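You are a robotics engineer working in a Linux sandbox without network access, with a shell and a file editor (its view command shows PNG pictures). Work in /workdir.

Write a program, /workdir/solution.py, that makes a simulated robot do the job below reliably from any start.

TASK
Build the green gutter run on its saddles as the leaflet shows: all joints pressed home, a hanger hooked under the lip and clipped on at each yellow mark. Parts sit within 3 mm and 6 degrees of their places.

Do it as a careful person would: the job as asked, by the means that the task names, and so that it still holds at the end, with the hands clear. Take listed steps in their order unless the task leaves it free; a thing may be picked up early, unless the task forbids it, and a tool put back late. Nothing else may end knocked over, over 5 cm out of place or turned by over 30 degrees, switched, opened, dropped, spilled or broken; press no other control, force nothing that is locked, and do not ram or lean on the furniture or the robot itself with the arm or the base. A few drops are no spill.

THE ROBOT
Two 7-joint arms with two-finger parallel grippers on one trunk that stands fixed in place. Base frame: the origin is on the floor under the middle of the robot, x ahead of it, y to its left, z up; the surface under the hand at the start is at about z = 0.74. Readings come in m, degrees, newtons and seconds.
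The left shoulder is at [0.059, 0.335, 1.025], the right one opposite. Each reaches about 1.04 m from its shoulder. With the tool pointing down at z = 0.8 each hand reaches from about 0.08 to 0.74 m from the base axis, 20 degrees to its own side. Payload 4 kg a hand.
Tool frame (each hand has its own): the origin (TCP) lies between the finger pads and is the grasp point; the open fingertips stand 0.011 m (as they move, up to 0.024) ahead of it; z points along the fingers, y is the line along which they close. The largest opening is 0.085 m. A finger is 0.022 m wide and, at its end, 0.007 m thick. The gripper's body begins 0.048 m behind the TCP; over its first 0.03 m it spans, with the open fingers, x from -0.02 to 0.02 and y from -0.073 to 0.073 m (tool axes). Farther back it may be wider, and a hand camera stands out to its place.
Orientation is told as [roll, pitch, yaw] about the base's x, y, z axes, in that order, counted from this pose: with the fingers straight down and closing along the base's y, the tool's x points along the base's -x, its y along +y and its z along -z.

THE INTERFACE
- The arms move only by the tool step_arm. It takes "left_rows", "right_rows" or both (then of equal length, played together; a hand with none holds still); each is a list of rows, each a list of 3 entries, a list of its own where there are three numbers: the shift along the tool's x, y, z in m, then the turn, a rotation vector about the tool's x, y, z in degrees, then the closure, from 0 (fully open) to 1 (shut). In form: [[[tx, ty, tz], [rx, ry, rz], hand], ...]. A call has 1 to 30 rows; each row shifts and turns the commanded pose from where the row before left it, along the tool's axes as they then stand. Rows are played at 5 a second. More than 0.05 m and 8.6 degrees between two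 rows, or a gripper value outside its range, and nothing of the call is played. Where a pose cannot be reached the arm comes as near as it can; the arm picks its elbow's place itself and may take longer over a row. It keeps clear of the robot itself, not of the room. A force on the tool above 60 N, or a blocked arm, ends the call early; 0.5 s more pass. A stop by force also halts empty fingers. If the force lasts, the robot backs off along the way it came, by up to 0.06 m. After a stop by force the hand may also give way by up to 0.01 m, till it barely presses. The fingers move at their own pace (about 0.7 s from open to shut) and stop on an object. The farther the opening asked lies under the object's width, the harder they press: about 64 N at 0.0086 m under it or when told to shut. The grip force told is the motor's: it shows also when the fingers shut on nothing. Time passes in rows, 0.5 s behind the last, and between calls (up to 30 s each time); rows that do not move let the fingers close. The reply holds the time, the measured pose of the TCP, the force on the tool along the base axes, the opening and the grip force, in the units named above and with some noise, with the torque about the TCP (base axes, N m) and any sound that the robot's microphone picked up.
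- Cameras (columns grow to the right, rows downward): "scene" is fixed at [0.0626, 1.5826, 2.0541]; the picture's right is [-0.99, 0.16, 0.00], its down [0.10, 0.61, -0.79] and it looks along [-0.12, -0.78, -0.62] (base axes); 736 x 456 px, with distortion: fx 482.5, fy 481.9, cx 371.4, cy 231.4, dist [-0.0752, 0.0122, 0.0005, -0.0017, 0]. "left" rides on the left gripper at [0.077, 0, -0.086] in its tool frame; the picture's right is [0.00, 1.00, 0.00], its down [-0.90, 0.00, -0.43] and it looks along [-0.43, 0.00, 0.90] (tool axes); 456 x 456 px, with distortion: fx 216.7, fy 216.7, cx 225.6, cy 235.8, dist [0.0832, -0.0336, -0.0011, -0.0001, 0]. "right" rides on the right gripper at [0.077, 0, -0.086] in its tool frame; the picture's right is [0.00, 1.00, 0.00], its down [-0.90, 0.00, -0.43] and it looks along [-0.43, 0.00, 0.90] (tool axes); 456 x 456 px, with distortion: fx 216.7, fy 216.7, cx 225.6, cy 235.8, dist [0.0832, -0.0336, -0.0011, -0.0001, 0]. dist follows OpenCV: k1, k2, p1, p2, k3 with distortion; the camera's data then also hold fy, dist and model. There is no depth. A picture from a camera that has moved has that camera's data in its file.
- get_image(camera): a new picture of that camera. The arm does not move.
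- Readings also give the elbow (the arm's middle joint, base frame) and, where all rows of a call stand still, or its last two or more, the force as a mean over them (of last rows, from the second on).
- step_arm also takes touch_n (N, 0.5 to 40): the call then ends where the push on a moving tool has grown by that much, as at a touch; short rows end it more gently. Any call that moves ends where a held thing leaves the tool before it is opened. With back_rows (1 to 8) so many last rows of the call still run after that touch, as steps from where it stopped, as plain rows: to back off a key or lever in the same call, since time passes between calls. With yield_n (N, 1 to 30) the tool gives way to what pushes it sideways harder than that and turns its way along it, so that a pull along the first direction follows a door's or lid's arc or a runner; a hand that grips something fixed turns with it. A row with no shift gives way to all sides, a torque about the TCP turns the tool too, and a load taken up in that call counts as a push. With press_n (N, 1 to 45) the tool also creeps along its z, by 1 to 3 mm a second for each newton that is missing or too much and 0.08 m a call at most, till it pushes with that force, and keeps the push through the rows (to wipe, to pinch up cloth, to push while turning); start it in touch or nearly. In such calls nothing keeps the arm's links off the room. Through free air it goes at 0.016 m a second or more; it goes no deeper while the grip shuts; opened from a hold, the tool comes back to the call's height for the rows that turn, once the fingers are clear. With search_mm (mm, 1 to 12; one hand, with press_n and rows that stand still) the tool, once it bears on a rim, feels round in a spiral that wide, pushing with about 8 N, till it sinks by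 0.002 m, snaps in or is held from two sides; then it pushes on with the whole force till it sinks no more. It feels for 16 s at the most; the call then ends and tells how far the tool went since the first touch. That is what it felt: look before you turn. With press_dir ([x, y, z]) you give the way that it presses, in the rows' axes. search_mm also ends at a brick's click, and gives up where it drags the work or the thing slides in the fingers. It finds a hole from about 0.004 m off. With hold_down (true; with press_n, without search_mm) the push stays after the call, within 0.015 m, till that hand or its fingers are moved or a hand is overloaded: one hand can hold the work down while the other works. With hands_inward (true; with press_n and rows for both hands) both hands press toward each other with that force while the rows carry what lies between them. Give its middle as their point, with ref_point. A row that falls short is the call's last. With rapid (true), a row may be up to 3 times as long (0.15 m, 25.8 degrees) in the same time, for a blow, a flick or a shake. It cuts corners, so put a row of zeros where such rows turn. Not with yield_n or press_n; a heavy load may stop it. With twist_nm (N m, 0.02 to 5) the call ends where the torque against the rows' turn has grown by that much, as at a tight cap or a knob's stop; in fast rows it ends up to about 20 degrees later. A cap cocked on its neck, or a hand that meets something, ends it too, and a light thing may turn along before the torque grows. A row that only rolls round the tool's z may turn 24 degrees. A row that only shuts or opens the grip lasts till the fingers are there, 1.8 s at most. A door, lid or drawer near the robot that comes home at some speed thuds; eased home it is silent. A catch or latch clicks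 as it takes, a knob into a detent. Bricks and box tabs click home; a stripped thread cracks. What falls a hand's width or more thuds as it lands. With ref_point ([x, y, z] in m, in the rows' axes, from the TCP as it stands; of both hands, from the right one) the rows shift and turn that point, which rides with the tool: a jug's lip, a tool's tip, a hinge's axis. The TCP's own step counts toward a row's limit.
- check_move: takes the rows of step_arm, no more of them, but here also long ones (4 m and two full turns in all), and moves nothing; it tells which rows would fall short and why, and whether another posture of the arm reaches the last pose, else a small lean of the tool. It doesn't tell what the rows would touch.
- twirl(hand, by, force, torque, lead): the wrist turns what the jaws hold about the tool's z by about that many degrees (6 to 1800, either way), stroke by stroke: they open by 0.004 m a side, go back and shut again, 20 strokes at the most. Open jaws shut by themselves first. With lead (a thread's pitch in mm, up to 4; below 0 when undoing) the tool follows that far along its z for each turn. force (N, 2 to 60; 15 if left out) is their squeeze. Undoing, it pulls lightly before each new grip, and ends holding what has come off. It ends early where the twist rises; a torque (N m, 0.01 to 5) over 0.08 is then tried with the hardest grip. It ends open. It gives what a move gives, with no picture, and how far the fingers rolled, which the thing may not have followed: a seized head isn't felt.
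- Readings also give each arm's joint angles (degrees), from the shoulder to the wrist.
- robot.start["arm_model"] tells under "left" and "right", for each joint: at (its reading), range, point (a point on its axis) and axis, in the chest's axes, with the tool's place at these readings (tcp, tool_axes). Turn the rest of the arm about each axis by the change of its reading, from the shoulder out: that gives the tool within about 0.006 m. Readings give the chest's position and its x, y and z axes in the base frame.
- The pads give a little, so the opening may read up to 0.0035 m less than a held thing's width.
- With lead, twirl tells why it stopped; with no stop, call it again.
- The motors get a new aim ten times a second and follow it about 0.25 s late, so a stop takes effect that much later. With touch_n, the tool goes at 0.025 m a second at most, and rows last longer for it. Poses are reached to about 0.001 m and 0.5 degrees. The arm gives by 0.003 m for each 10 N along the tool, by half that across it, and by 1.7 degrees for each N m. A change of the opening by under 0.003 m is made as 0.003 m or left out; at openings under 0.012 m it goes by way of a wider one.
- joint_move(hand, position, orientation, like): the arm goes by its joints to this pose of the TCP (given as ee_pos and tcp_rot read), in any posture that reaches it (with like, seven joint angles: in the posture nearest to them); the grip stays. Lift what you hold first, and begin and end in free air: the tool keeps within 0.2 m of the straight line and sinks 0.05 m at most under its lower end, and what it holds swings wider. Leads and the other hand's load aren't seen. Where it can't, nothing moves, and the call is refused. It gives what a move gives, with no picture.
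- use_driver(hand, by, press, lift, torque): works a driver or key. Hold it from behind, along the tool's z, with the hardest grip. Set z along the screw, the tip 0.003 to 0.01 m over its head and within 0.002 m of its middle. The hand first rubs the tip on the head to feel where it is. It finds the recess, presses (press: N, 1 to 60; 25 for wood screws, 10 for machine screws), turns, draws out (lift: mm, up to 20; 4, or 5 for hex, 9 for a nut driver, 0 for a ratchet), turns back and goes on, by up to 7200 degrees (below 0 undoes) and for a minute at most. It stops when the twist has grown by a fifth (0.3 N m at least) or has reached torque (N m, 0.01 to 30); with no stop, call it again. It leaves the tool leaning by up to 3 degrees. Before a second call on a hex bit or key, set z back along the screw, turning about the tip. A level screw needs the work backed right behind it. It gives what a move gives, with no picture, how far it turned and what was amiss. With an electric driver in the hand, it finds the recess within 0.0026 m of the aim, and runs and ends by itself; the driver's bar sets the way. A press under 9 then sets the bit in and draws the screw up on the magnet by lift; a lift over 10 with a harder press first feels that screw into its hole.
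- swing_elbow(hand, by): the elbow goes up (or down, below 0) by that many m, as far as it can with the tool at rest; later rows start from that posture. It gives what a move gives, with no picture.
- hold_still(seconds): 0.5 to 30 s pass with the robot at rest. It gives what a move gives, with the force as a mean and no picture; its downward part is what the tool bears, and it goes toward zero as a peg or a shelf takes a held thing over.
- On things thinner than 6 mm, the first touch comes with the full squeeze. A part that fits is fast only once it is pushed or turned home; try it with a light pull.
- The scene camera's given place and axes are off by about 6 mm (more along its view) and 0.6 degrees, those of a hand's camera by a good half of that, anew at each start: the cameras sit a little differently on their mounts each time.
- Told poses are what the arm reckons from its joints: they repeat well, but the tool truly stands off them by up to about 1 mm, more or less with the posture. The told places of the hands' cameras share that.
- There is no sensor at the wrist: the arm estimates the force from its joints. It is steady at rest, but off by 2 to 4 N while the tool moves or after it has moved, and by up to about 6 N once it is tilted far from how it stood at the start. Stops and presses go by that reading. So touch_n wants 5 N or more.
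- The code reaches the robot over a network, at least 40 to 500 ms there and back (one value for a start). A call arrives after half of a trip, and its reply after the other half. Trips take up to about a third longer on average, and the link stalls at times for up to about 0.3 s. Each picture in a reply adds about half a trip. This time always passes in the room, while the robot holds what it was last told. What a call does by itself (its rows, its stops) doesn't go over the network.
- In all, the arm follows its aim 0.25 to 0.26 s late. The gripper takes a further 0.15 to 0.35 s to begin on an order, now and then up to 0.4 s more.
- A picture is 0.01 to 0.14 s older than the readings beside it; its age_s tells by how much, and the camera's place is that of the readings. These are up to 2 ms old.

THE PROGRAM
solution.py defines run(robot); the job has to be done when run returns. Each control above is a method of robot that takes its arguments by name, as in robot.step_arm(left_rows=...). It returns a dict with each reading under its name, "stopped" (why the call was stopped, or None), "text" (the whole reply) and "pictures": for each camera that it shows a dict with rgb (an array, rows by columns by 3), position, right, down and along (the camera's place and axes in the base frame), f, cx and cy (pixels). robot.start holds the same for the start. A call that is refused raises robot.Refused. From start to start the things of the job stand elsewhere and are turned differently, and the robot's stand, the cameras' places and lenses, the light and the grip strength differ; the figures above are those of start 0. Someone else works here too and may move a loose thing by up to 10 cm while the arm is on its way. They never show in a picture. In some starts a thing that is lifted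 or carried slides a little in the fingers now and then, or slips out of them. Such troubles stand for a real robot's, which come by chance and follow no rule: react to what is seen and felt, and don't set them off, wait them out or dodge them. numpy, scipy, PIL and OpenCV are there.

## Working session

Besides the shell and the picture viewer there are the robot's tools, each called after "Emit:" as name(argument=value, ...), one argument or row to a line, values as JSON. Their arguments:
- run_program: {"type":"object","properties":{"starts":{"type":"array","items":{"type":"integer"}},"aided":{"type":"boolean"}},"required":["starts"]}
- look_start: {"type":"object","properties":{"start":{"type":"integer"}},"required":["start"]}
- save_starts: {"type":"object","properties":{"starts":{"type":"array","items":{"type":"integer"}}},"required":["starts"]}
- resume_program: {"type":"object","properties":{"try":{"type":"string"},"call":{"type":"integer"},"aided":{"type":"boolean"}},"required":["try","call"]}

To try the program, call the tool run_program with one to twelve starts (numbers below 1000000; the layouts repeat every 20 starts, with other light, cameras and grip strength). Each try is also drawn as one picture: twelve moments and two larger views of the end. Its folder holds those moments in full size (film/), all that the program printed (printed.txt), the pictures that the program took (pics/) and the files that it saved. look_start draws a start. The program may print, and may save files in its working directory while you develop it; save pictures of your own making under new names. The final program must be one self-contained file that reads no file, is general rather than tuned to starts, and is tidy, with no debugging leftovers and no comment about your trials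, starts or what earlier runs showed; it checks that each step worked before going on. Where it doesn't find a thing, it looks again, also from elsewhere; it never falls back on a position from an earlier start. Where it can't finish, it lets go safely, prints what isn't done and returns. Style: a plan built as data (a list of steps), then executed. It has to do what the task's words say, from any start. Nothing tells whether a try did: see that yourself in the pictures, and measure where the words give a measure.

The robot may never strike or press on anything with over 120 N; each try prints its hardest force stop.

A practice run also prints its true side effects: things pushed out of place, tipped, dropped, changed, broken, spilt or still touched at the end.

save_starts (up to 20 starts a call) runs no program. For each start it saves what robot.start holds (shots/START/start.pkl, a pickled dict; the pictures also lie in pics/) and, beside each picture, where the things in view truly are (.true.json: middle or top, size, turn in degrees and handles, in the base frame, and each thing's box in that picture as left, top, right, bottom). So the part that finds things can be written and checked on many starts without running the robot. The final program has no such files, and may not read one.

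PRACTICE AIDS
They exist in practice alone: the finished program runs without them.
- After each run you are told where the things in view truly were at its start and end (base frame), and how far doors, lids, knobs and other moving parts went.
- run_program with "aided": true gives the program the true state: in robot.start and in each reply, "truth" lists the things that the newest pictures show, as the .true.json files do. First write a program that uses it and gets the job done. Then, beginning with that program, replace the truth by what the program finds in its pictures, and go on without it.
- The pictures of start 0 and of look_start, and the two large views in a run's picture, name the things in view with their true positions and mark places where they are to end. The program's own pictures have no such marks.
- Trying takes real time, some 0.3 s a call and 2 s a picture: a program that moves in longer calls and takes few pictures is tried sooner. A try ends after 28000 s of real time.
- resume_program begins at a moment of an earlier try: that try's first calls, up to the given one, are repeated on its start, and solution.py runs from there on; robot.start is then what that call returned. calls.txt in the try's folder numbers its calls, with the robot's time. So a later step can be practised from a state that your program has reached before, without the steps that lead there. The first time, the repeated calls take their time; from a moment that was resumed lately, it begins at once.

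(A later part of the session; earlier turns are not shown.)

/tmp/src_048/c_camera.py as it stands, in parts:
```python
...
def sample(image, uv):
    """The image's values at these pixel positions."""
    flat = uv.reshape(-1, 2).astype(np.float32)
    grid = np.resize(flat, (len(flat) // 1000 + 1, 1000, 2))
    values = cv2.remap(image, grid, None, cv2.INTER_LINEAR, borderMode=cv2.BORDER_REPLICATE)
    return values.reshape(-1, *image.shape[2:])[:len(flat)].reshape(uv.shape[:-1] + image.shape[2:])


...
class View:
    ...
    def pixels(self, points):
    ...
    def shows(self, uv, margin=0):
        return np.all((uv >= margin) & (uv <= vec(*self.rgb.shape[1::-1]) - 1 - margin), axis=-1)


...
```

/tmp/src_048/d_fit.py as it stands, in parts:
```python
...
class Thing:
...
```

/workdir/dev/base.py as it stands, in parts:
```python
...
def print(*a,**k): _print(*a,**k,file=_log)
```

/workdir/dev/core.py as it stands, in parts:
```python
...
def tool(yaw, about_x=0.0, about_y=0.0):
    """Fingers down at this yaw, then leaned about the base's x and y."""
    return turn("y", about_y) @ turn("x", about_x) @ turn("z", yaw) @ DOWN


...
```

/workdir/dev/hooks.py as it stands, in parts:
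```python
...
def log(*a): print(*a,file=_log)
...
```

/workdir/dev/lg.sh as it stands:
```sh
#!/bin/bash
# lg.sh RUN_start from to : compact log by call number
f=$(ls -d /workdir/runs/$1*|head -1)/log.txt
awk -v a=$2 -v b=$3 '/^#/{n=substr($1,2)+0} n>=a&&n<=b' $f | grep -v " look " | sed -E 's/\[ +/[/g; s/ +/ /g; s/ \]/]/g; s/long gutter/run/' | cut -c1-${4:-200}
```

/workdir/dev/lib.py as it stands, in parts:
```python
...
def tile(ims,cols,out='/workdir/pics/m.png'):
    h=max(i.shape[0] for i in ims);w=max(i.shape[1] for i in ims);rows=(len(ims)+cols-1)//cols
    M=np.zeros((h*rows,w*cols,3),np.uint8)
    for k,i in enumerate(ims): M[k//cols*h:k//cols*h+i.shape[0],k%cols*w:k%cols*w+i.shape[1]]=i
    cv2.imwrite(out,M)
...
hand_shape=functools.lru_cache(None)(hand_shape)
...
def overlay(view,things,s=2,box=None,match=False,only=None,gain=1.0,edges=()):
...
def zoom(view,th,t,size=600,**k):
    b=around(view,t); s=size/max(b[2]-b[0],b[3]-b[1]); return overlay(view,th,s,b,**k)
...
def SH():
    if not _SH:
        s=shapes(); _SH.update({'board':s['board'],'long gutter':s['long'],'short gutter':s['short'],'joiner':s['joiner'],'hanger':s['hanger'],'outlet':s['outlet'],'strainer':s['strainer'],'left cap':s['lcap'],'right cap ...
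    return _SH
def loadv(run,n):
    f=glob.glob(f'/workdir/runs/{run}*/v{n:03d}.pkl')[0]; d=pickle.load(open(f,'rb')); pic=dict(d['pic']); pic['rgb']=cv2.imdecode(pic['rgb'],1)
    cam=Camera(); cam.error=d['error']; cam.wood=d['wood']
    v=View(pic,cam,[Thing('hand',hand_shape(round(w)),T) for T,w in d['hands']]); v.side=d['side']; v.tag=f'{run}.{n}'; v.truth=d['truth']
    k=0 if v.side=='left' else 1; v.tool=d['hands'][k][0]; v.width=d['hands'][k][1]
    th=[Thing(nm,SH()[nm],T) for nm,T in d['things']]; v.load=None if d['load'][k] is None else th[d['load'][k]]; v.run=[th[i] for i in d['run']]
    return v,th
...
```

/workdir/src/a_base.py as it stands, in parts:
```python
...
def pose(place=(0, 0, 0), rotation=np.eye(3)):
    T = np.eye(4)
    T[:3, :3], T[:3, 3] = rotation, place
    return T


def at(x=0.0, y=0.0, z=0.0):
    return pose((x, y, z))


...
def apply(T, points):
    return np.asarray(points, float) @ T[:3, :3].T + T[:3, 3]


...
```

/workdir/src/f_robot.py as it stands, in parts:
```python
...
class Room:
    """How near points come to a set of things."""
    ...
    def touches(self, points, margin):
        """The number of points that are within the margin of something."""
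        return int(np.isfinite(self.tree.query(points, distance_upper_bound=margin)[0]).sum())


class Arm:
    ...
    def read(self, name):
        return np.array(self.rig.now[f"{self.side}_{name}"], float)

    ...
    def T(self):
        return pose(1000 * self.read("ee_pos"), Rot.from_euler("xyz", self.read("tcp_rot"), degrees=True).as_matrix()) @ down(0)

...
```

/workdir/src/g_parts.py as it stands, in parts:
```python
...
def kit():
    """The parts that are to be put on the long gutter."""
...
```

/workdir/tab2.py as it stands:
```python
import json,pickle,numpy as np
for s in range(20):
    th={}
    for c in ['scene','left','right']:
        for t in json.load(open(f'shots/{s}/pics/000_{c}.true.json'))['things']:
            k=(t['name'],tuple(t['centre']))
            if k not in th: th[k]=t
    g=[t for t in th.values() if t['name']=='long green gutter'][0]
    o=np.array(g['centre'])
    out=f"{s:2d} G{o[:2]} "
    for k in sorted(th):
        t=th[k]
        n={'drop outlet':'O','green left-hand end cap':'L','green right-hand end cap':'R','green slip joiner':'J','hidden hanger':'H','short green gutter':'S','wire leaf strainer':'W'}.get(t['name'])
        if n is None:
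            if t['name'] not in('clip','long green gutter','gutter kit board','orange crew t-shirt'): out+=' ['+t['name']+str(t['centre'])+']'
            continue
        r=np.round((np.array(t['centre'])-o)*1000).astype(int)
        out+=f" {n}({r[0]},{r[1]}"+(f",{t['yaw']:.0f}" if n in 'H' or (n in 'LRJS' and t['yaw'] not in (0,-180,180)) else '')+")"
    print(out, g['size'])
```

View /workdir/pics/m.png

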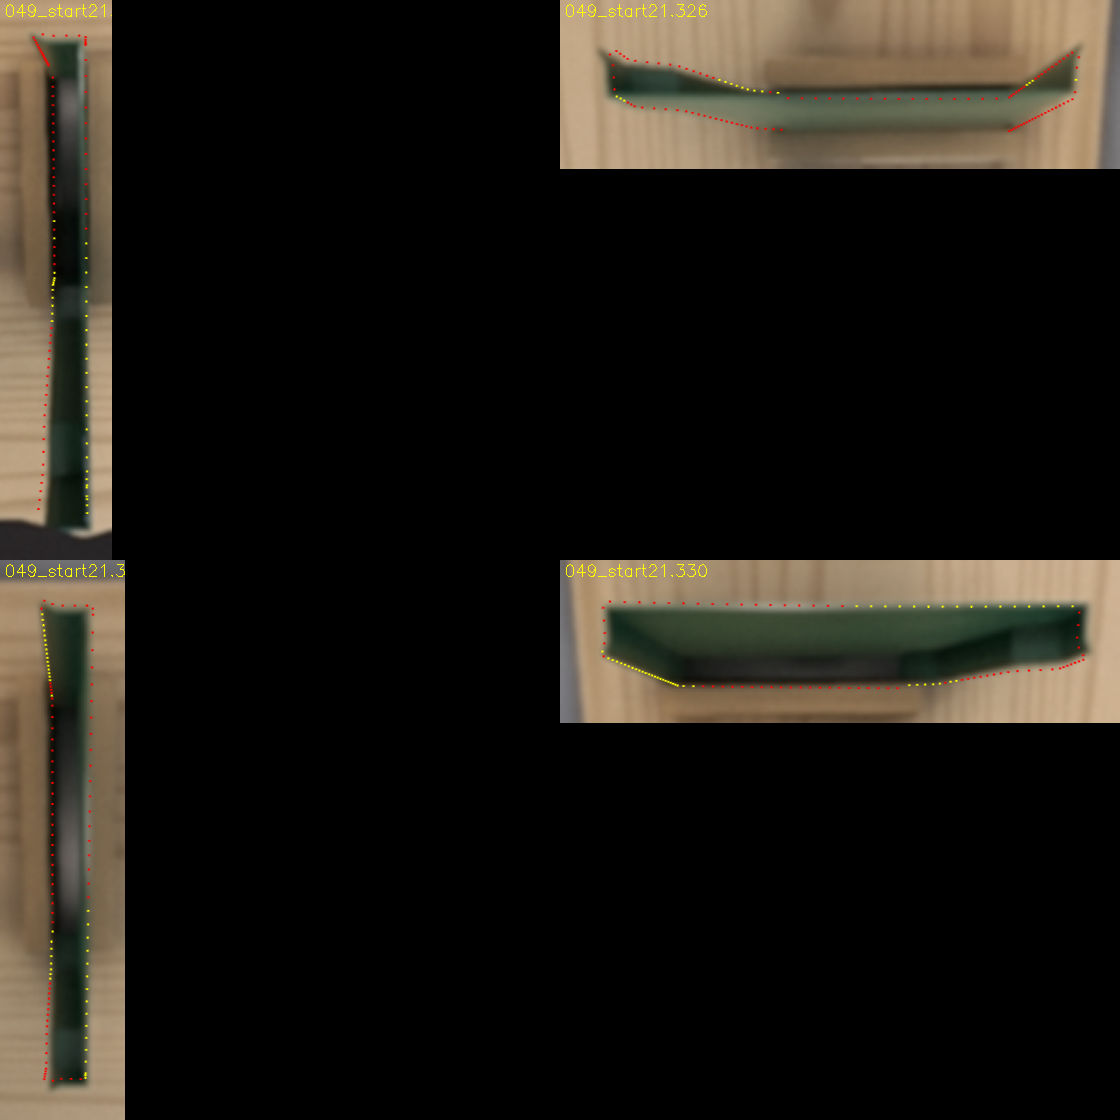

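```bash
cd /workdir && dev/lg.sh 049_start21 200 290 190 | sed -n '1,200p' | grep -A70 "put_strainer" | cut -c1-170; ls runs/049_start21*/v*.pkl | tail -3; cat > dev/t9.py <<'E'
exec(open('/workdir/dev/lib.py').read())
import re
n=int(sorted(glob.glob('runs/049_start21*/v*.pkl'))[-1][-7:-4])
v,th=loadv('049_start21',n)
cap=[t for t in th if t.name=='left cap'][0]
K=[p for p in kit() if p.name=='left cap'][0]
for g in K.grips:
  for width,back in (14,0),(20,0),(20,15),(20,30):
    pts=apply(cap.T@g.tool@at(z=-back),hand_shape(width).cloud)
    print(width,back,[(t.name,round(Room([t]).tree.query(pts)[0].min(),1)) for t in th if Room([t]).touches(pts,6)])
print([(u['name'],u['centre'],u['size']) for u in v.truth])
E
python3 dev/t9.py
```

```text
--- put_strainer ['strainer'] real 464
--- take [] real 464
#220 [368] L[27. 19.8 127.7][0.1 -0.4 180.] F[-2 -1 -1] w85.2 d0.4 
#221 [371] L[-167.7 190.1 65.6][0.4 -10.1 183.9] F[-1 1 0] w85.2 d0.6 
 fit 0.53 n81 strainer [-159.7 190.6 1.6] [-0.2 -0. 3.9] moved[0. 0.3 -0.] err[0.3 0.6 0.6] y90.0 t0
#223 [372] L[-167.6 190.2 65.8][0.4 -10.1 183.9] F[-1 1 0] w72.5 d0.2 
#224 [373] L[-166.2 190.5 63.3][0.4 -10.1 183.9] F[0 -2 1] w72.5 d0.8 
#225 [374] L[-167.3 190.2 63.][0.7 -10. 184.2] F[-1 0 0] w72.5 d0.4 
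#226 [377] L[-160.3 190.7 21.][0.7 -10. 184.2] F[-2 0 -1] w72.5 d1.0 
#227 [378] L[-160.4 190.7 21.4][0.7 -10. 184.2] F[-1 0 0] w55.7 d0.8 
#229 [383] L[25.8 21. 155.8][0.3 -10.2 180.1] F[-2 0 0] w55.7 d1.7 
 follow 0.70 [-0.3 0. 0.] strainer [26.6 21.1 136.3] [0.3 -0.2 0.2] err[0.6 0.1 0.3] y86.0 t0
 fit 0.34 n256 run [3.7 -0.1 44.4] [0. 0. -0.] moved[-0.5 -0.8 0.] err[0.7 -0.1 -0.6] y-90.0 t0
#231 [386] L[22.8 20.2 111.8][-0.4 -9.7 180.2] F[-2 1 0] w55.7 d1.2 
#232 [387] L[24.4 20.2 110.6][0.3 -10.1 180.1] F[-2 0 -1] w55.7 d1.0 
 follow 0.67 [0.1 -0.2 0.1] strainer [25. 20.3 91.] [0.3 -0.2 0.2] err[0. 0.3 -0.] y86.0 t0
 fit 0.05 n235 run [3.8 -0.1 44.4] [0. 0. -0.] moved[0.1 -0. 0.] err[0.8 -0.1 -0.6] y-90.0 t0
#234 [388] L[23.6 19.3 112.3][0. -9.6 179.6] F[0 0 -1] w55.7 d1.1 
#235 [389] L[24.5 19.7 111.4][-0.2 -10.3 180.2] F[0 1 -2] w55.7 d0.5 
 follow 0.71 [1.1 0. 0.] strainer [25.2 19.6 90.7] [-0.2 -0.4 0.2] err[0.2 -0.4 -0.3] y86.0 t0
 fit 0.05 n262 run [3.7 -0. 44.4] [0. 0. -0.] moved[0. 0. 0.] err[0.7 -0. -0.6] y-90.0 t0
#237 [392] L[24.1 19.7 70.5][0.1 -9.6 180.1] F[0 -1 2] w55.7 d0.3 
 follow 0.75 [-0.5 -0. -0.] strainer [24.5 19.7 50.3] [0.1 0.3 0.1] err[0.5 -0.3 0.3] y86.0 t0
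 fit 0.21 n208 run [4. 0.2 44.4] [0. 0. -0.] moved[0.3 0.2 0.] err[1. 0.2 -0.6] y-90.0 t0
#239 [393] L[24.2 19.7 70.7][0.1 -9.6 180.1] F[0 -1 2] w55.7 d0.6 
#240 [395] L[24. 20. 42.3][-0.1 -10. 179.8] F[-1 1 1] w55.7 d0.2 
#241 [396] L[23.9 20.3 42.3][-0.1 -10. 179.8] F[-1 1 0] w55.7 d0.3 
 follow 0.69 [0. 0.1 -0.] strainer [24.6 20.3 22.] [-0.1 -0.1 -0.2] err[0.6 0.3 0.] y85.0 t0
 fit 0.19 n196 run [4.1 0.6 44.4] [0. 0. -0.] moved[0.4 0.7 0.] err[1.1 0.6 -0.6] y-90.0 t0
#243 [398] L[23.7 20.9 42.3][-0.4 -10.4 179.8] F[-2 0 0] w68.4 d0.9 
#244 [399] L[11.4 21. 111.][-0.4 -10.5 179.8] F[-2 0 -3] w68.4 d0.6 
#245 [401] L[10.9 20.8 110.8][-0.4 -10.5 179.8] F[-1 1 0] w0.0 d0.7 
#246 [402] L[25.1 18.8 92.][0. 0. 179.8] F[0 1 0] w0.0 d1.2 
--- press_down ['left', 42, 4] real 499
#247 [404] L[24.6 19. 87.6][0. 0. 179.8] F[-1 0 0] w0.0 d1.1 
#248 [405] L[24.6 19. 83.9][0. 0. 179.8] F[-1 0 0] w0.0 d1.0 
#249 [406] L[24.9 19. 83.2][-0. -0.1 179.8] F[-2 -1 5] w0.0 d3.2 
#250 [407] L[24.9 18.8 83.2][0.1 -0.2 179.8] F[-5 0 12] w0.0 d7.1 
#251 [408] L[25. 18.8 83.1][0.1 -0.3 179.7] F[-6 0 18] w0.0 d11.0 
#252 [409] L[25. 18.7 83.1][0.1 -0.4 179.7] F[-8 1 25] w0.0 d15.0 
#253 [410] L[25. 18.7 83.1][0.1 -0.5 179.7] F[-10 2 31] w0.0 d19.0 
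#254 [411] L[25. 18.6 83.][0.2 -0.5 179.7] F[-13 2 38] w0.0 d22.9 
#255 [412] L[25.1 18.5 83.][0.2 -0.6 179.7] F[-15 3 44] w0.0 d26.9 
#256 [413] L[25.1 18.5 83.3][0.2 -0.4 179.7] F[-1 1 4] w0.0 d0.3 
#257 [415] L[24.6 17.2 152.9][0.1 -0.4 179.7] F[-1 0 -2] w0.0 d1.1 
--- put_cap ['left cap'] real 523
--- take [] real 523
#258 [417] L[24.7 17.2 152.9][0.1 -0.4 179.7] F[0 0 -2] w85.2 d1.1 
#259 [419] L[2.5 273.5 80.4][-0.8 -20.2 180.] F[0 -1 0] w85.2 d1.4 
 fit 0.33 n111 left cap [2.4 268. 11.] [-0.8 -0.1 0.6] moved[-0.1 0.1 -0.] err[0.4 1. -1.] y-180.0 t93
#261 [422] L[2.5 273.5 80.6][-0.8 -20.2 180.] F[0 0 -1] w19.7 d0.2 
#262 [423] L[3.4 275.5 77.5][-0.6 -20.1 180.5] F[-1 -2 -1] w19.7 d0.9 
#263 [424] L[2.6 274.7 77.6][-0.4 -20.2 181.] F[-1 -1 -3] w19.7 d0.3 
#264 [426] L[17.3 274.6 37.9][-0.4 -20.1 181.] F[-1 -1 0] w19.7 d0.2 
#265 [428] L[17.6 273.4 38.2][-0.8 -20.2 180.7] F[-2 -4 -1] w2.4 d1.1 
#266 [429] R[-140. -549.8 248.9][0.3 0. 180.2] F[-2 -2 1] w84.7 d0.5 
#267 [433] R[11.6 -380.4 119.4][0. 0.1 90.] F[-2 0 1] w84.7 d0.9 
 fit 0.83 n95 run [4.4 -1.5 44.4] [0. 0. 0.1] moved[0.7 -1.4 -0.] err[1.4 -1.5 -0.6] y-90.0 t0
#269 [436] R[12.5 -382. 24.8][0. 0.1 90.] F[-2 -1 0] w84.7 d0.1 
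#270 [438] R[12.2 -382.4 -5.6][0. 0.1 90.] F[-2 -2 3] w84.7 d0.6 
#271 [439] R[12.5 -372.9 -5.2][0. 0.1 90.] F[0 0 -1] w84.7 d0.2 
#272 [441] L[18.9 184.1 67.4][0.1 -19.9 180.4] F[-1 0 -2] w2.4 d0.6 
 fit 0.51 n57 run [4.6 -0.2 44.4] [0. 0. 0.1] moved[0.3 1.3 0.] err[1.6 -0.2 -0.6] y-90.0 t0
#274 [442] L[18.8 184.1 67.4][0.2 -20.4 179.9] F[-1 0 -1] w2.4 d1.0 
#275 [443] L[19.1 185.5 68.][-0. -19.9 179.9] F[-1 -2 -1] w2.4 d0.6 
#276 [446] L[18.8 163.3 69.][-0. -19.8 179.9] F[-1 2 1] w2.4 d1.3 
#277 [447] L[19. 162.5 72.][0.1 -19.8 179.9] F[-2 3 -4] w2.4 d0.9 
--- squeeze [] real 563
#278 [448] L[19. 159.8 73.1][0.1 -19.9 179.9] F[-1 2 -5] w2.4 d0.6 R[13. -370.5 -5.1][0. 0.1 90.] F[0 0 -1] w84.7 d0.7 
#279 [450] L[18.5 159.4 73.][0.3 -20.1 180.1] F[0 7 -4] w2.4 d4.1 R[12.8 -369.7 -5.8][0.1 0.1 90.3] F[-1 -5 -1] w85.2 d3.5 
#280 [451] L[18.7 159.2 73.2][0.5 -20.1 180.3] F[0 12 -3] w2.4 d7.9 R[13. -369.7 -5.9][0.3 0.1 90.4] F[-1 -11 -2] w84.7 d7.5 
runs/049_start21/v617.pkl
runs/049_start21/v619.pkl
runs/049_start21/v621.pkl
14 0 [('hanger', np.float64(2.2))]
20 0 [('hanger', np.float64(1.1))]
20 15 []
20 30 []
14 0 [('hanger', np.float64(2.5))]
20 0 [('hanger', np.float64(1.3))]
20 15 []
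20 30 []
14 0 [('hanger', np.float64(2.7))]
20 0 [('hanger', np.float64(1.7))]
20 15 []
20 30 []Traceback (most recent call last):
  File "/workdir/dev/t9.py", line 11, in <module>
    print([(u['name'],u['centre'],u['size']) for u in v.truth])
                                  ~^^^^^^^^
KeyError: 'size'
```

```bash
cd /workdir && grep -n -A22 "put_outlet" runs/049_start22*/log.txt | head -30 | sed -E 's/\[ +/[/g; s/ +/ /g'| cut -c1-170;  grep -n -A22 "put_outlet" runs/049_start26*/log.txt | head -24 | grep "look\|follow"| cut -c1-170
```

```text
264:--- put_outlet ['outlet'] real 422
265---- take [] real 422
266-#188 [319] L[-7.5 116.3 157.4][0.1 -15.4 180. ] F[1 2 1] w85.1 d0.6 
267-#189 [321] L[-97.2 103.1 48.6][-0.6 -10.1 175.9] F[2 0 1] w85.1 d0.4 
268-#190 look left
269- fit 0.41 n34 outlet [-90.1 101.9 -20. ] [0.1 0. -3.8] moved[-0.5 -0.5 0. ] err[-0.1 -0.1 0. ] y6.0 t0
270-#191 [322] L[-97.1 103.2 48.9][-0.6 -10.1 175.9] F[3 0 1] w72.3 d0.3 
271-#192 [323] L[-97.3 101.8 45.8][-0.5 -10.1 176.4] F[2 1 3] w72.3 d0.6 
272-#193 [326] L[-90.5 101.8 5.1][-0.5 -10.1 176.4] F[1 1 3] w72.3 d0.7 
273-#194 [328] L[-90.7 102.2 5.2][-0.7 -9.7 176.1] F[3 0 1] w57.0 d0.9 
274-#195 look left
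275-#196 [332] L[24.3 23.6 138.8][-0.3 -9.7 179.9] F[-1 0 1] w57.0 d1.0 
276-#197 look left
277- follow 0.12 [-6.1 0. 0. ] outlet [24.9 23.5 119.7] [-0.3 0. -0.2] err[-0.1 0.5 5.7] y10.0 t2
278:!!! put_outlet Trouble the outlet is not seen in the hand
279---- recover [] real 433
280-#198 [333] R[-239. -549.4 249. ][0. -0.4 180. ] F[0 2 0] w39.7 d0.2 
281-#199 [334] L[24.4 23.3 139.1][-0.3 -9.7 179.9] F[-1 0 1] w57.0 d0.2 
282-#200 [335] L[24.4 23.3 139. ][-0.3 -9.7 179.9] F[-1 0 1] w57.0 d0.1 R[-239. -549.4 249.1][0. -0.4 180. ] F[0 2 0] w39.7 d0.1 
283---- put_down ['left'] real 436
284-!!! put_down Trouble cannot put down
285-!!! recover Trouble cannot put down
286---- recover [] real 436
287-#201 [336] R[-239. -549.4 249.1][0. -0.4 180. ] F[0 2 0] w39.7 d0.0 
288-#202 [336] L[24.4 23.3 139. ][-0.3 -9.7 179.9] F[-1 0 1] w57.0 d0.0 
289-#203 [338] L[24.4 23.3 139. ][-0.3 -9.7 179.9] F[-1 0 1] w57.0 d0.0 R[-239. -549.4 249.1][0. -0.4 180. ] F[0 2 0] w39.7 d0.0 
290---- put_down ['left'] real 438
291-!!! put_down Trouble cannot put down
292-!!! recover Trouble cannot put down
282-#198 look left
288-#203 look left
290-#205 look left
291-     follow 0.36 [ 9.1 -0.  -0. ] outlet [ 24.8  19.  104.3] [ 0.1  0.2 -0.1] err[ -0.2  -0.  -10.7] y94.0 t0
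```

```bash
cd /workdir && cat > dev/t8.py <<'E'
exec(open('/workdir/dev/lib.py').read())
ims=[]
for run,ns in (('049_start22',(195,197)),('049_start26',(203,205))):
  for n in ns:
    v,th=loadv(run,n)
    ims.append(overlay(v,th,1.2,only=['outlet']))
tile(ims,2)
E
python3 dev/t8.py
```

```text
(no output)
```

View /workdir/pics/m.png

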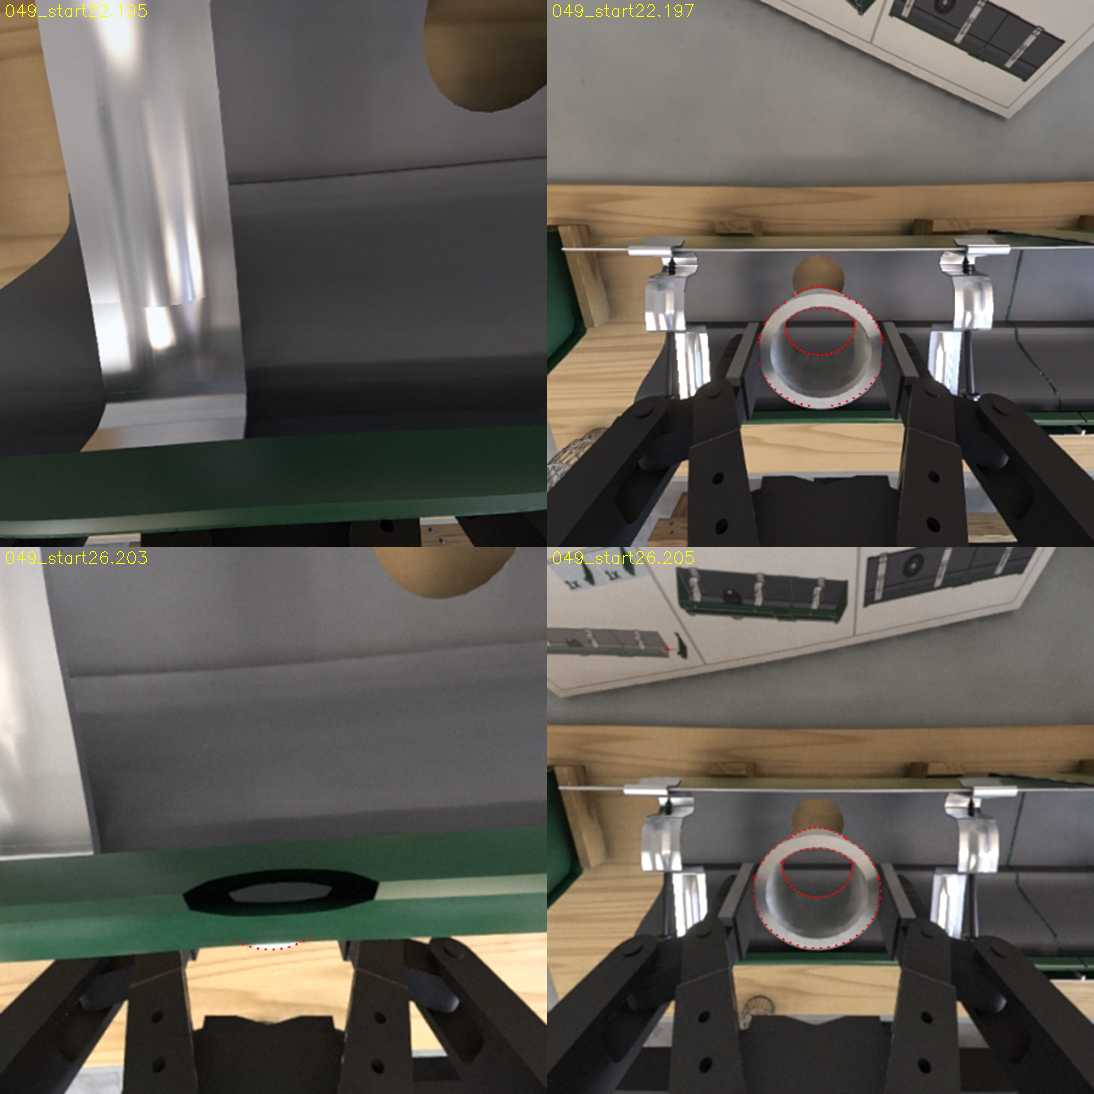

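```bash
cd /workdir && grep -n "strainer\|look" runs/049_start24*/log.txt | sed -E 's/\[ +/[/g; s/ +/ /g'| cut -c1-190 | awk '/best|put_str|seek/{print; c=0} /look/{ if (p) print; } /put_strainer/{p=1}' | head -24; python3 tab2.py | cut -c1-260 | head -24
```

```text
38: best 0.30 n78 [0.03, 0.14, 0.14, 0.02, 0.15, 0.3, 0.27, 0.07] strainer [125.1 -162. 1. ] [-0. 0. 171.5] err[117.1 -500. 0. ] y115.0 t0
303:--- put_strainer ['strainer'] real 493
305:--- seek ['strainer'] real 493
308:#215 look left
310:#217 look left
312:#219 look left
314: best 0.08 n46 [0.06, 0.06, 0.06, 0.07, 0.08] strainer [76.7 370.7 0.7] [0. -0. 50.6] err[68.7 32.7 -0.3] y115.0 t0
315: best 0.34 n5 [0.0, 0.0, 0.34, 0.0, 0.0, 0.0, 0.0, 0.0] strainer [80.6 296.7 67.8] [179.3 35.3 -173.8] moved[3.9 -74.1 67.1] err[72.6 -41.3 66.8] y115.0 t0
317:#221 look left
319:#223 look left
321:#225 look left
323: best 0.16 n71 [0.02, 0.02, 0.02, 0.03, 0.13, 0.16, 0.01, 0.08] strainer [-266.2 148.6 1. ] [-0. 0. -27.2] err[-274.2 -189.4 -0. ] y115.0 t0
324: best 0.26 n54 [0.06, 0.15, 0.09, 0.26, 0.12, 0.12, 0.26, 0.08] strainer [-231. 117.6 47.8] [167.6 62.5 -84.2] moved[35.3 -31. 46.8] err[-239. -220.4 46.8] y115.0 t0
327:#228 look right
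329:#230 look right
332:#233 look right
334: best 0.17 n78 [0.02, 0.17, 0.01, 0.13, 0.03, 0.01, 0.11, 0.11] strainer [-265.2 -85.5 1.1] [0.1 0. 75.6] err[-273.2 -423.5 0.1] y115.0 t0
335: best 0.32 n50 [0.3, 0.14, 0.18, 0.27, 0.28, 0.32, 0.17, 0.13] strainer [-237.1 -65.3 35. ] [-88.2 75. 5. ] moved[28.1 20.2 33.9] err[-245.1 -403.3 34. ] y115.0 t0
337:#235 look right
339:#237 look right
341:#239 look right
343: best 0.16 n51 [0.05, 0.05, 0.16, 0.05] strainer [-209.4 -562.9 0.8] [0. 0. 157.8] err[-217.4 -900.9 -0.2] y115.0 t0
344: best 0.26 n1 [0.0, 0.0, 0.06, 0.0, 0.0, 0.0, 0.26, 0.25] strainer [-100.9 -546.5 88.8] [-127. -34.8 -4.7] moved[108.5 16.4 88. ] err[-108.9 -884.5 87.8] y115.0 t0
345:!!! seek Trouble the strainer is not in sight
 0 G[0.52 0.1 ]  O(-219,80) L(2,268) R(2,-465) J(-163,-256) H(-188,-74,-89) H(-163,-160,-90) H(-163,-10,-90) S(-163,-430) W(-179,286) [0.32, 0.128, 0.09]
 1 G[0.57 0.2 ]  O(-154,112) L(2,268) R(2,-465) J(-163,-256) H(-197,3,-107) H(-182,-169,-112) H(-163,-85,-90) S(-163,-430) W(-160,190) [0.32, 0.128, 0.09]
 2 G[0.67 0.05]  O(-90,102) L(2,268) R(2,-465) J(-163,-256) H(-163,-160,-90) H(-163,-85,-90) H(-163,-10,-90) S(-163,-430) W(-188,288) [0.32, 0.128, 0.09]
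 3 G[0.62 0.05]  O(-114,78) L(2,268) R(2,-465) J(-163,-256) H(-163,-160,-90) H(-163,-85,-90) H(-163,-10,-90) S(-163,-430) W(-22,349) [0.32, 0.128, 0.09]
 4 G[0.621 0.1  ]  O(-140,73) L(1,267) R(1,-465) J(-164,-256) H(-164,-160,-90) H(-164,-85,-90) H(-164,-10,-90) S(-164,-430) W(7,338) [0.32, 0.128, 0.09]
 5 G[0.621 0.15 ]  O(-160,155) L(1,267) R(1,-465) J(-164,-256) H(-164,-160,-90) H(-164,-85,-90) H(-146,-26,-95) S(-164,-430) W(-141,307) [0.32, 0.128, 0.09]
 6 G[0.57 0.1 ]  O(-104,81) L(2,268) R(2,-465) J(-163,-256) H(-163,-160,-90) H(-163,-85,-90) H(-147,-10,-131) S(-163,-430) W(-236,94) [0.32, 0.128, 0.09]
 7 G[0.52 0.25]  O(-166,64) L(2,268) R(2,-465) J(-163,-256) H(-163,-160,-90) H(-163,-85,-90) H(-163,-10,-90) S(-163,-430) W(-174,297) [0.32, 0.128, 0.09]
 8 G[0.62 0.05]  O(-206,67) L(2,268) R(2,-465) J(-163,-256) H(-163,-160,-90) H(-163,-85,-90) H(-163,-10,-90) S(-163,-430) W(-213,171) [0.32, 0.128, 0.09]
 9 G[0.621 0.2  ]  O(-110,54) L(1,267) R(1,-465) J(-164,-256) H(-164,-160,-90) H(-164,-85,-90) H(-164,-10,-90) S(-164,-430) W(2,321) [0.32, 0.128, 0.09]
10 G[0.52 0.1 ]  O(-180,126) L(2,268) R(2,-465) J(-163,-256) H(-183,-161,-112) H(-163,-85,-90) H(-163,-10,-90) S(-163,-430) W(-18,323) [0.32, 0.128, 0.09]
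11 G[0.52 0.1 ]  O(-198,99) L(2,268) R(2,-465) J(-163,-256) H(-187,-87,-62) H(-163,-160,-90) H(-163,-10,-90) S(-163,-430) W(-236,210) [0.32, 0.128, 0.09]
12 G[0.67 0.05]  O(-173,60) L(2,268) R(2,-465) J(-163,-256) H(-163,-160,-90) H(-163,-85,-90) H(-163,-10,-90) S(-163,-430) W(41,342) [0.32, 0.128, 0.09]
13 G[0.52 0.1 ]  O(-127,53) L(2,268) R(2,-465) J(-163,-256) H(-163,-160,-90) H(-163,-10,-90) H(-155,-69,-104) S(-163,-430) W(0,339) [0.32, 0.128, 0.09]
14 G[0.57 0.1 ]  O(-120,136) L(2,268) R(2,-465) J(-163,-256) H(-163,-160,-90) H(-163,-85,-90) H(-163,-10,-90) S(-163,-430) W(-234,230) [0.32, 0.128, 0.09]
15 G[0.571 0.2  ]  O(-201,103) L(1,267) R(1,-465) J(-164,-256) H(-186,-157,-57) H(-164,-85,-90) H(-164,-10,-90) S(-164,-430) W(-247,211) [0.32, 0.128, 0.09]
16 G[0.57 0.1 ]  O(-170,152) L(2,268) R(2,-465) J(-163,-256) H(-163,-160,-90) H(-163,-85,-90) H(-163,-10,-90) S(-163,-430) W(-246,47) [0.32, 0.128, 0.09]
17 G[0.571 0.1  ]  O(-121,71) L(1,267) R(1,-465) J(-164,-256) H(-183,-148,-90) H(-164,-85,-90) H(-164,-10,-90) S(-164,-430) W(-4,326) [0.32, 0.128, 0.09]
18 G[0.621 0.2  ]  O(-148,97) L(1,267) R(1,-465) J(-164,-256) H(-189,-185,-81) H(-168,-75,-100) H(-164,-10,-90) S(-164,-430) W(-161,190) [0.32, 0.128, 0.09]
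19 G[0.62 0.05]  O(-101,105) L(2,268) R(2,-465) J(-163,-256) H(-183,-171,-121) H(-170,-66,-108) H(-163,-10,-90) S(-163,-430) W(-190,270) [0.32, 0.128, 0.09]
```

```bash
cd /workdir && ls runs/049_start24*/v0[012]*.pkl | tr '\n' ' '; cat > dev/t8.py <<'E'
exec(open('/workdir/dev/lib.py').read())
ims=[]
ns=[int(f[-7:-4]) for f in sorted(glob.glob('runs/049_start24*/v0[012]*.pkl'))]
S=SH()
for n in ns+[215,217,219]:
    v,th=loadv('049_start24',n)
    t=Thing('strainer',S['strainer'],at(620+8,100+338,752))
    uv=v.pixels(t.middle)
    if v.shows(uv,10): ims.append(overlay(v,th+[t],2.2,tuple(np.r_[uv-60,uv+60].clip(0,456).astype(int)),match=True,only=['strainer']))
tile(ims,4)
E
python3 dev/t8.py
```

```text
runs/049_start24/v004.pkl runs/049_start24/v005.pkl runs/049_start24/v007.pkl runs/049_start24/v008.pkl runs/049_start24/v010.pkl runs/049_start24/v011.pkl runs/049_start24/v013.pkl runs/049_start24/v014.pkl runs/049_start24/v016.pkl runs/049_start24/v017.pkl runs/049_start24/v019.pkl runs/049_start24/v020.pkl runs/049_start24/v022.pkl runs/049_start24/v023.pkl runs/049_start24/v025.pkl 
```

View /workdir/pics/m.png

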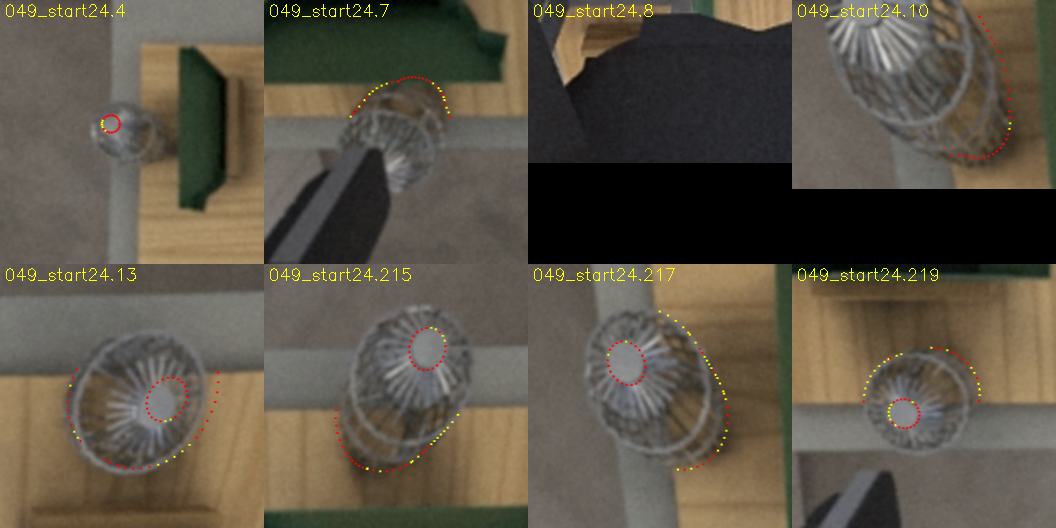

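```bash
cd /workdir && cat > dev/t8.py <<'E'
exec(open('/workdir/dev/lib.py').read())
S=SH()
data=[]
for run,ns in (('049_start24',(7,10,13,215,217,219)),('049_start21',(7,10,13,16,19,22,222)),('049_start22',(7,10,13)),('049_start26',(7,10,13,16,19,22))):
  vl,_=loadv(run,int(sorted(glob.glob(f'runs/{run}*/v0[34]*.pkl'))[0][-7:-4]))
  err={}
  for f in sorted(glob.glob(f'runs/{run}*/v0[3-9]*.pkl')):
      w,_=loadv(run,int(f[-7:-4])); err.setdefault(w.side,w.camera.error)
  for n in ns:
    v,th=loadv(run,n); v.camera.error=err[v.side]
    u=[u for u in v.truth if 'strainer' in u['name']]
    if not u: continue
    c=np.array(u[0]['centre'])*1000; data.append((v,np.r_[c[:2],752]))
print(len(data))
rs=np.arange(2,34,.5); zs=np.arange(-4,82,.5); a=np.linspace(0,2*np.pi,72,endpoint=False)
tot=np.zeros((len(zs),len(rs))); cnt=tot.copy()
for v,c in data:
    b=np.log(v.rgb[...,2]+6); top=cv2.GaussianBlur(b,(0,0),0.6)-cv2.GaussianBlur(b,(0,0),1.8)
    P=c+np.stack(np.broadcast_arrays(rs[None,:,None]*np.cos(a),rs[None,:,None]*np.sin(a),zs[:,None,None]),-1)
    uv=v.pixels(P); ok=v.shows(uv,2); tot+=(sample(top,uv)*ok).sum(-1); cnt+=ok.sum(-1)
m=tot/cnt
from scipy.ndimage import maximum_filter
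for i,j in np.argwhere((m==maximum_filter(m,7))&(m>0.015)): print(rs[j],zs[i],round(m[i,j],3))
im=cv2.resize(np.uint8((m[::-1]/m.max()*180+75).clip(0,255)),None,fx=4,fy=4)
v,c=[d for d in data if d[0].tag.endswith('222')][0]; t=Thing('s',S['strainer'],pose(c))
tile([np.dstack([im]*3),zoom(v,[],t,size=600)],2)
E
python3 dev/t8.py
```

```text
22
17.5 1.5 0.033
14.5 9.5 0.019
20.0 19.5 0.059
27.0 39.5 0.033
2.0 44.5 0.019
29.5 46.5 0.017
4.0 52.0 0.026
26.0 56.0 0.096
15.5 68.0 0.017
6.0 76.0 0.044
```

View /workdir/pics/m.png

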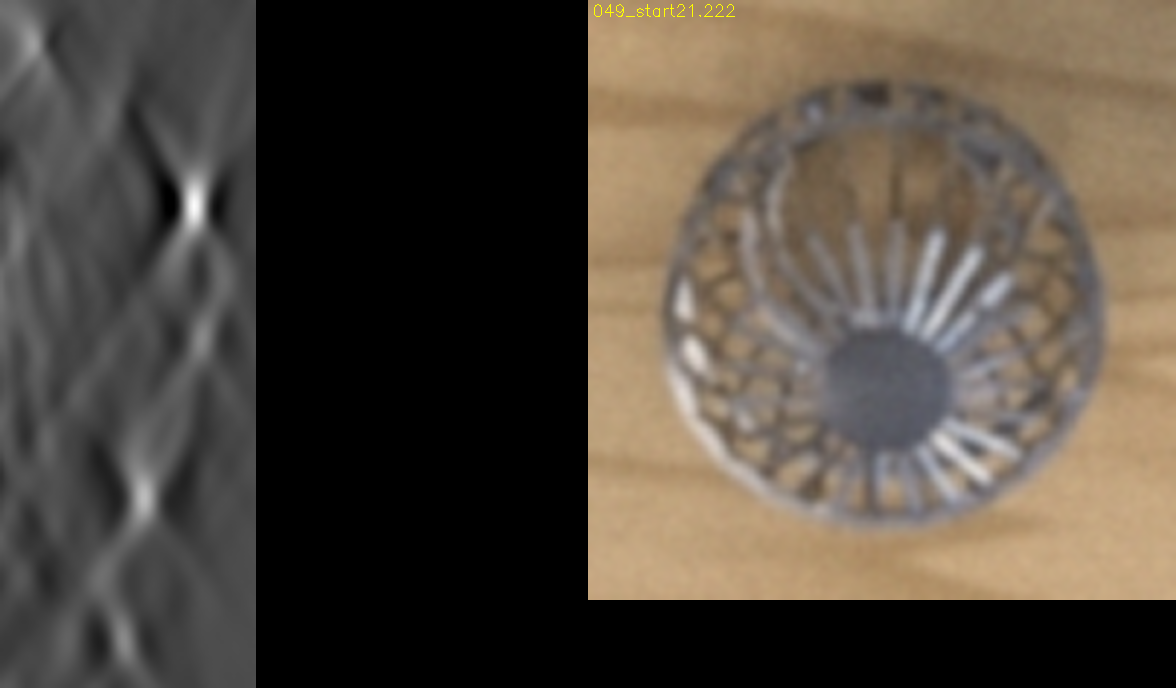

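```bash
cd /workdir && ls -d runs/04[4-9]* | tr '\n' ' '; cat dev/t6.py | head -40; ls dev
```

```text
runs/044_start7 runs/045_start2 runs/045_start21 runs/045_start23 runs/045_start25 runs/045_start7 runs/045_start9 runs/046_start21 runs/047_start21 runs/048_start21 runs/048_start22 runs/049_start21 runs/049_start22 runs/049_start24 runs/049_start26 exec(open('/workdir/dev/lib.py').read())
ims=[]
b=(130,60,330,420)
v,th=loadv('048_start21',256); ims.append(overlay(v,th,2,b,match=True,gain=1.5))
v,th=loadv('048_start21',262); L=Likeness(v,v.load); ims.append(overlay(v,[],2,b,gain=1.5))
im=overlay(v,[],2,b,gain=1.5)
for p in v.pixels(apply(v.load.T,L.points)): cv2.circle(im,tuple(((p-b[:2])*2+0.5).round().astype(int)),0,(0,0,255),-1)
ims.append(im)
v,th=loadv('048_start21',264); ims.append(overlay(v,th,2,b,match=True,gain=1.5))
tile(ims,4)
base.py
c1.py
core.py
crop.py
dbg.py
e1.py
e10.py
e11.py
e12.py
e13.py
e14.py
e15.py
e16.py
e17.py
e18.py
e19.py
e2.py
e20.py
e21.py
e22.py
e23.py
e24.py
e25.py
e26.py
e27.py
e28.py
e29.py
e3.py
e30.py
e31.py
e32.py
e33.py
e4.py
e5.py
e6.py
e7.py
e8.py
e9.py
fix7.pkl
hooks.py
lg.sh
lib.py
m1.py
m2.py
m3.py
mont.py
moves.py
opt.py
plane.py
sv.py
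t1.py
t2.py
t3.py
t4.py
t5.py
t6.py
t7.py
t8.py
t9.py
vis.py
```

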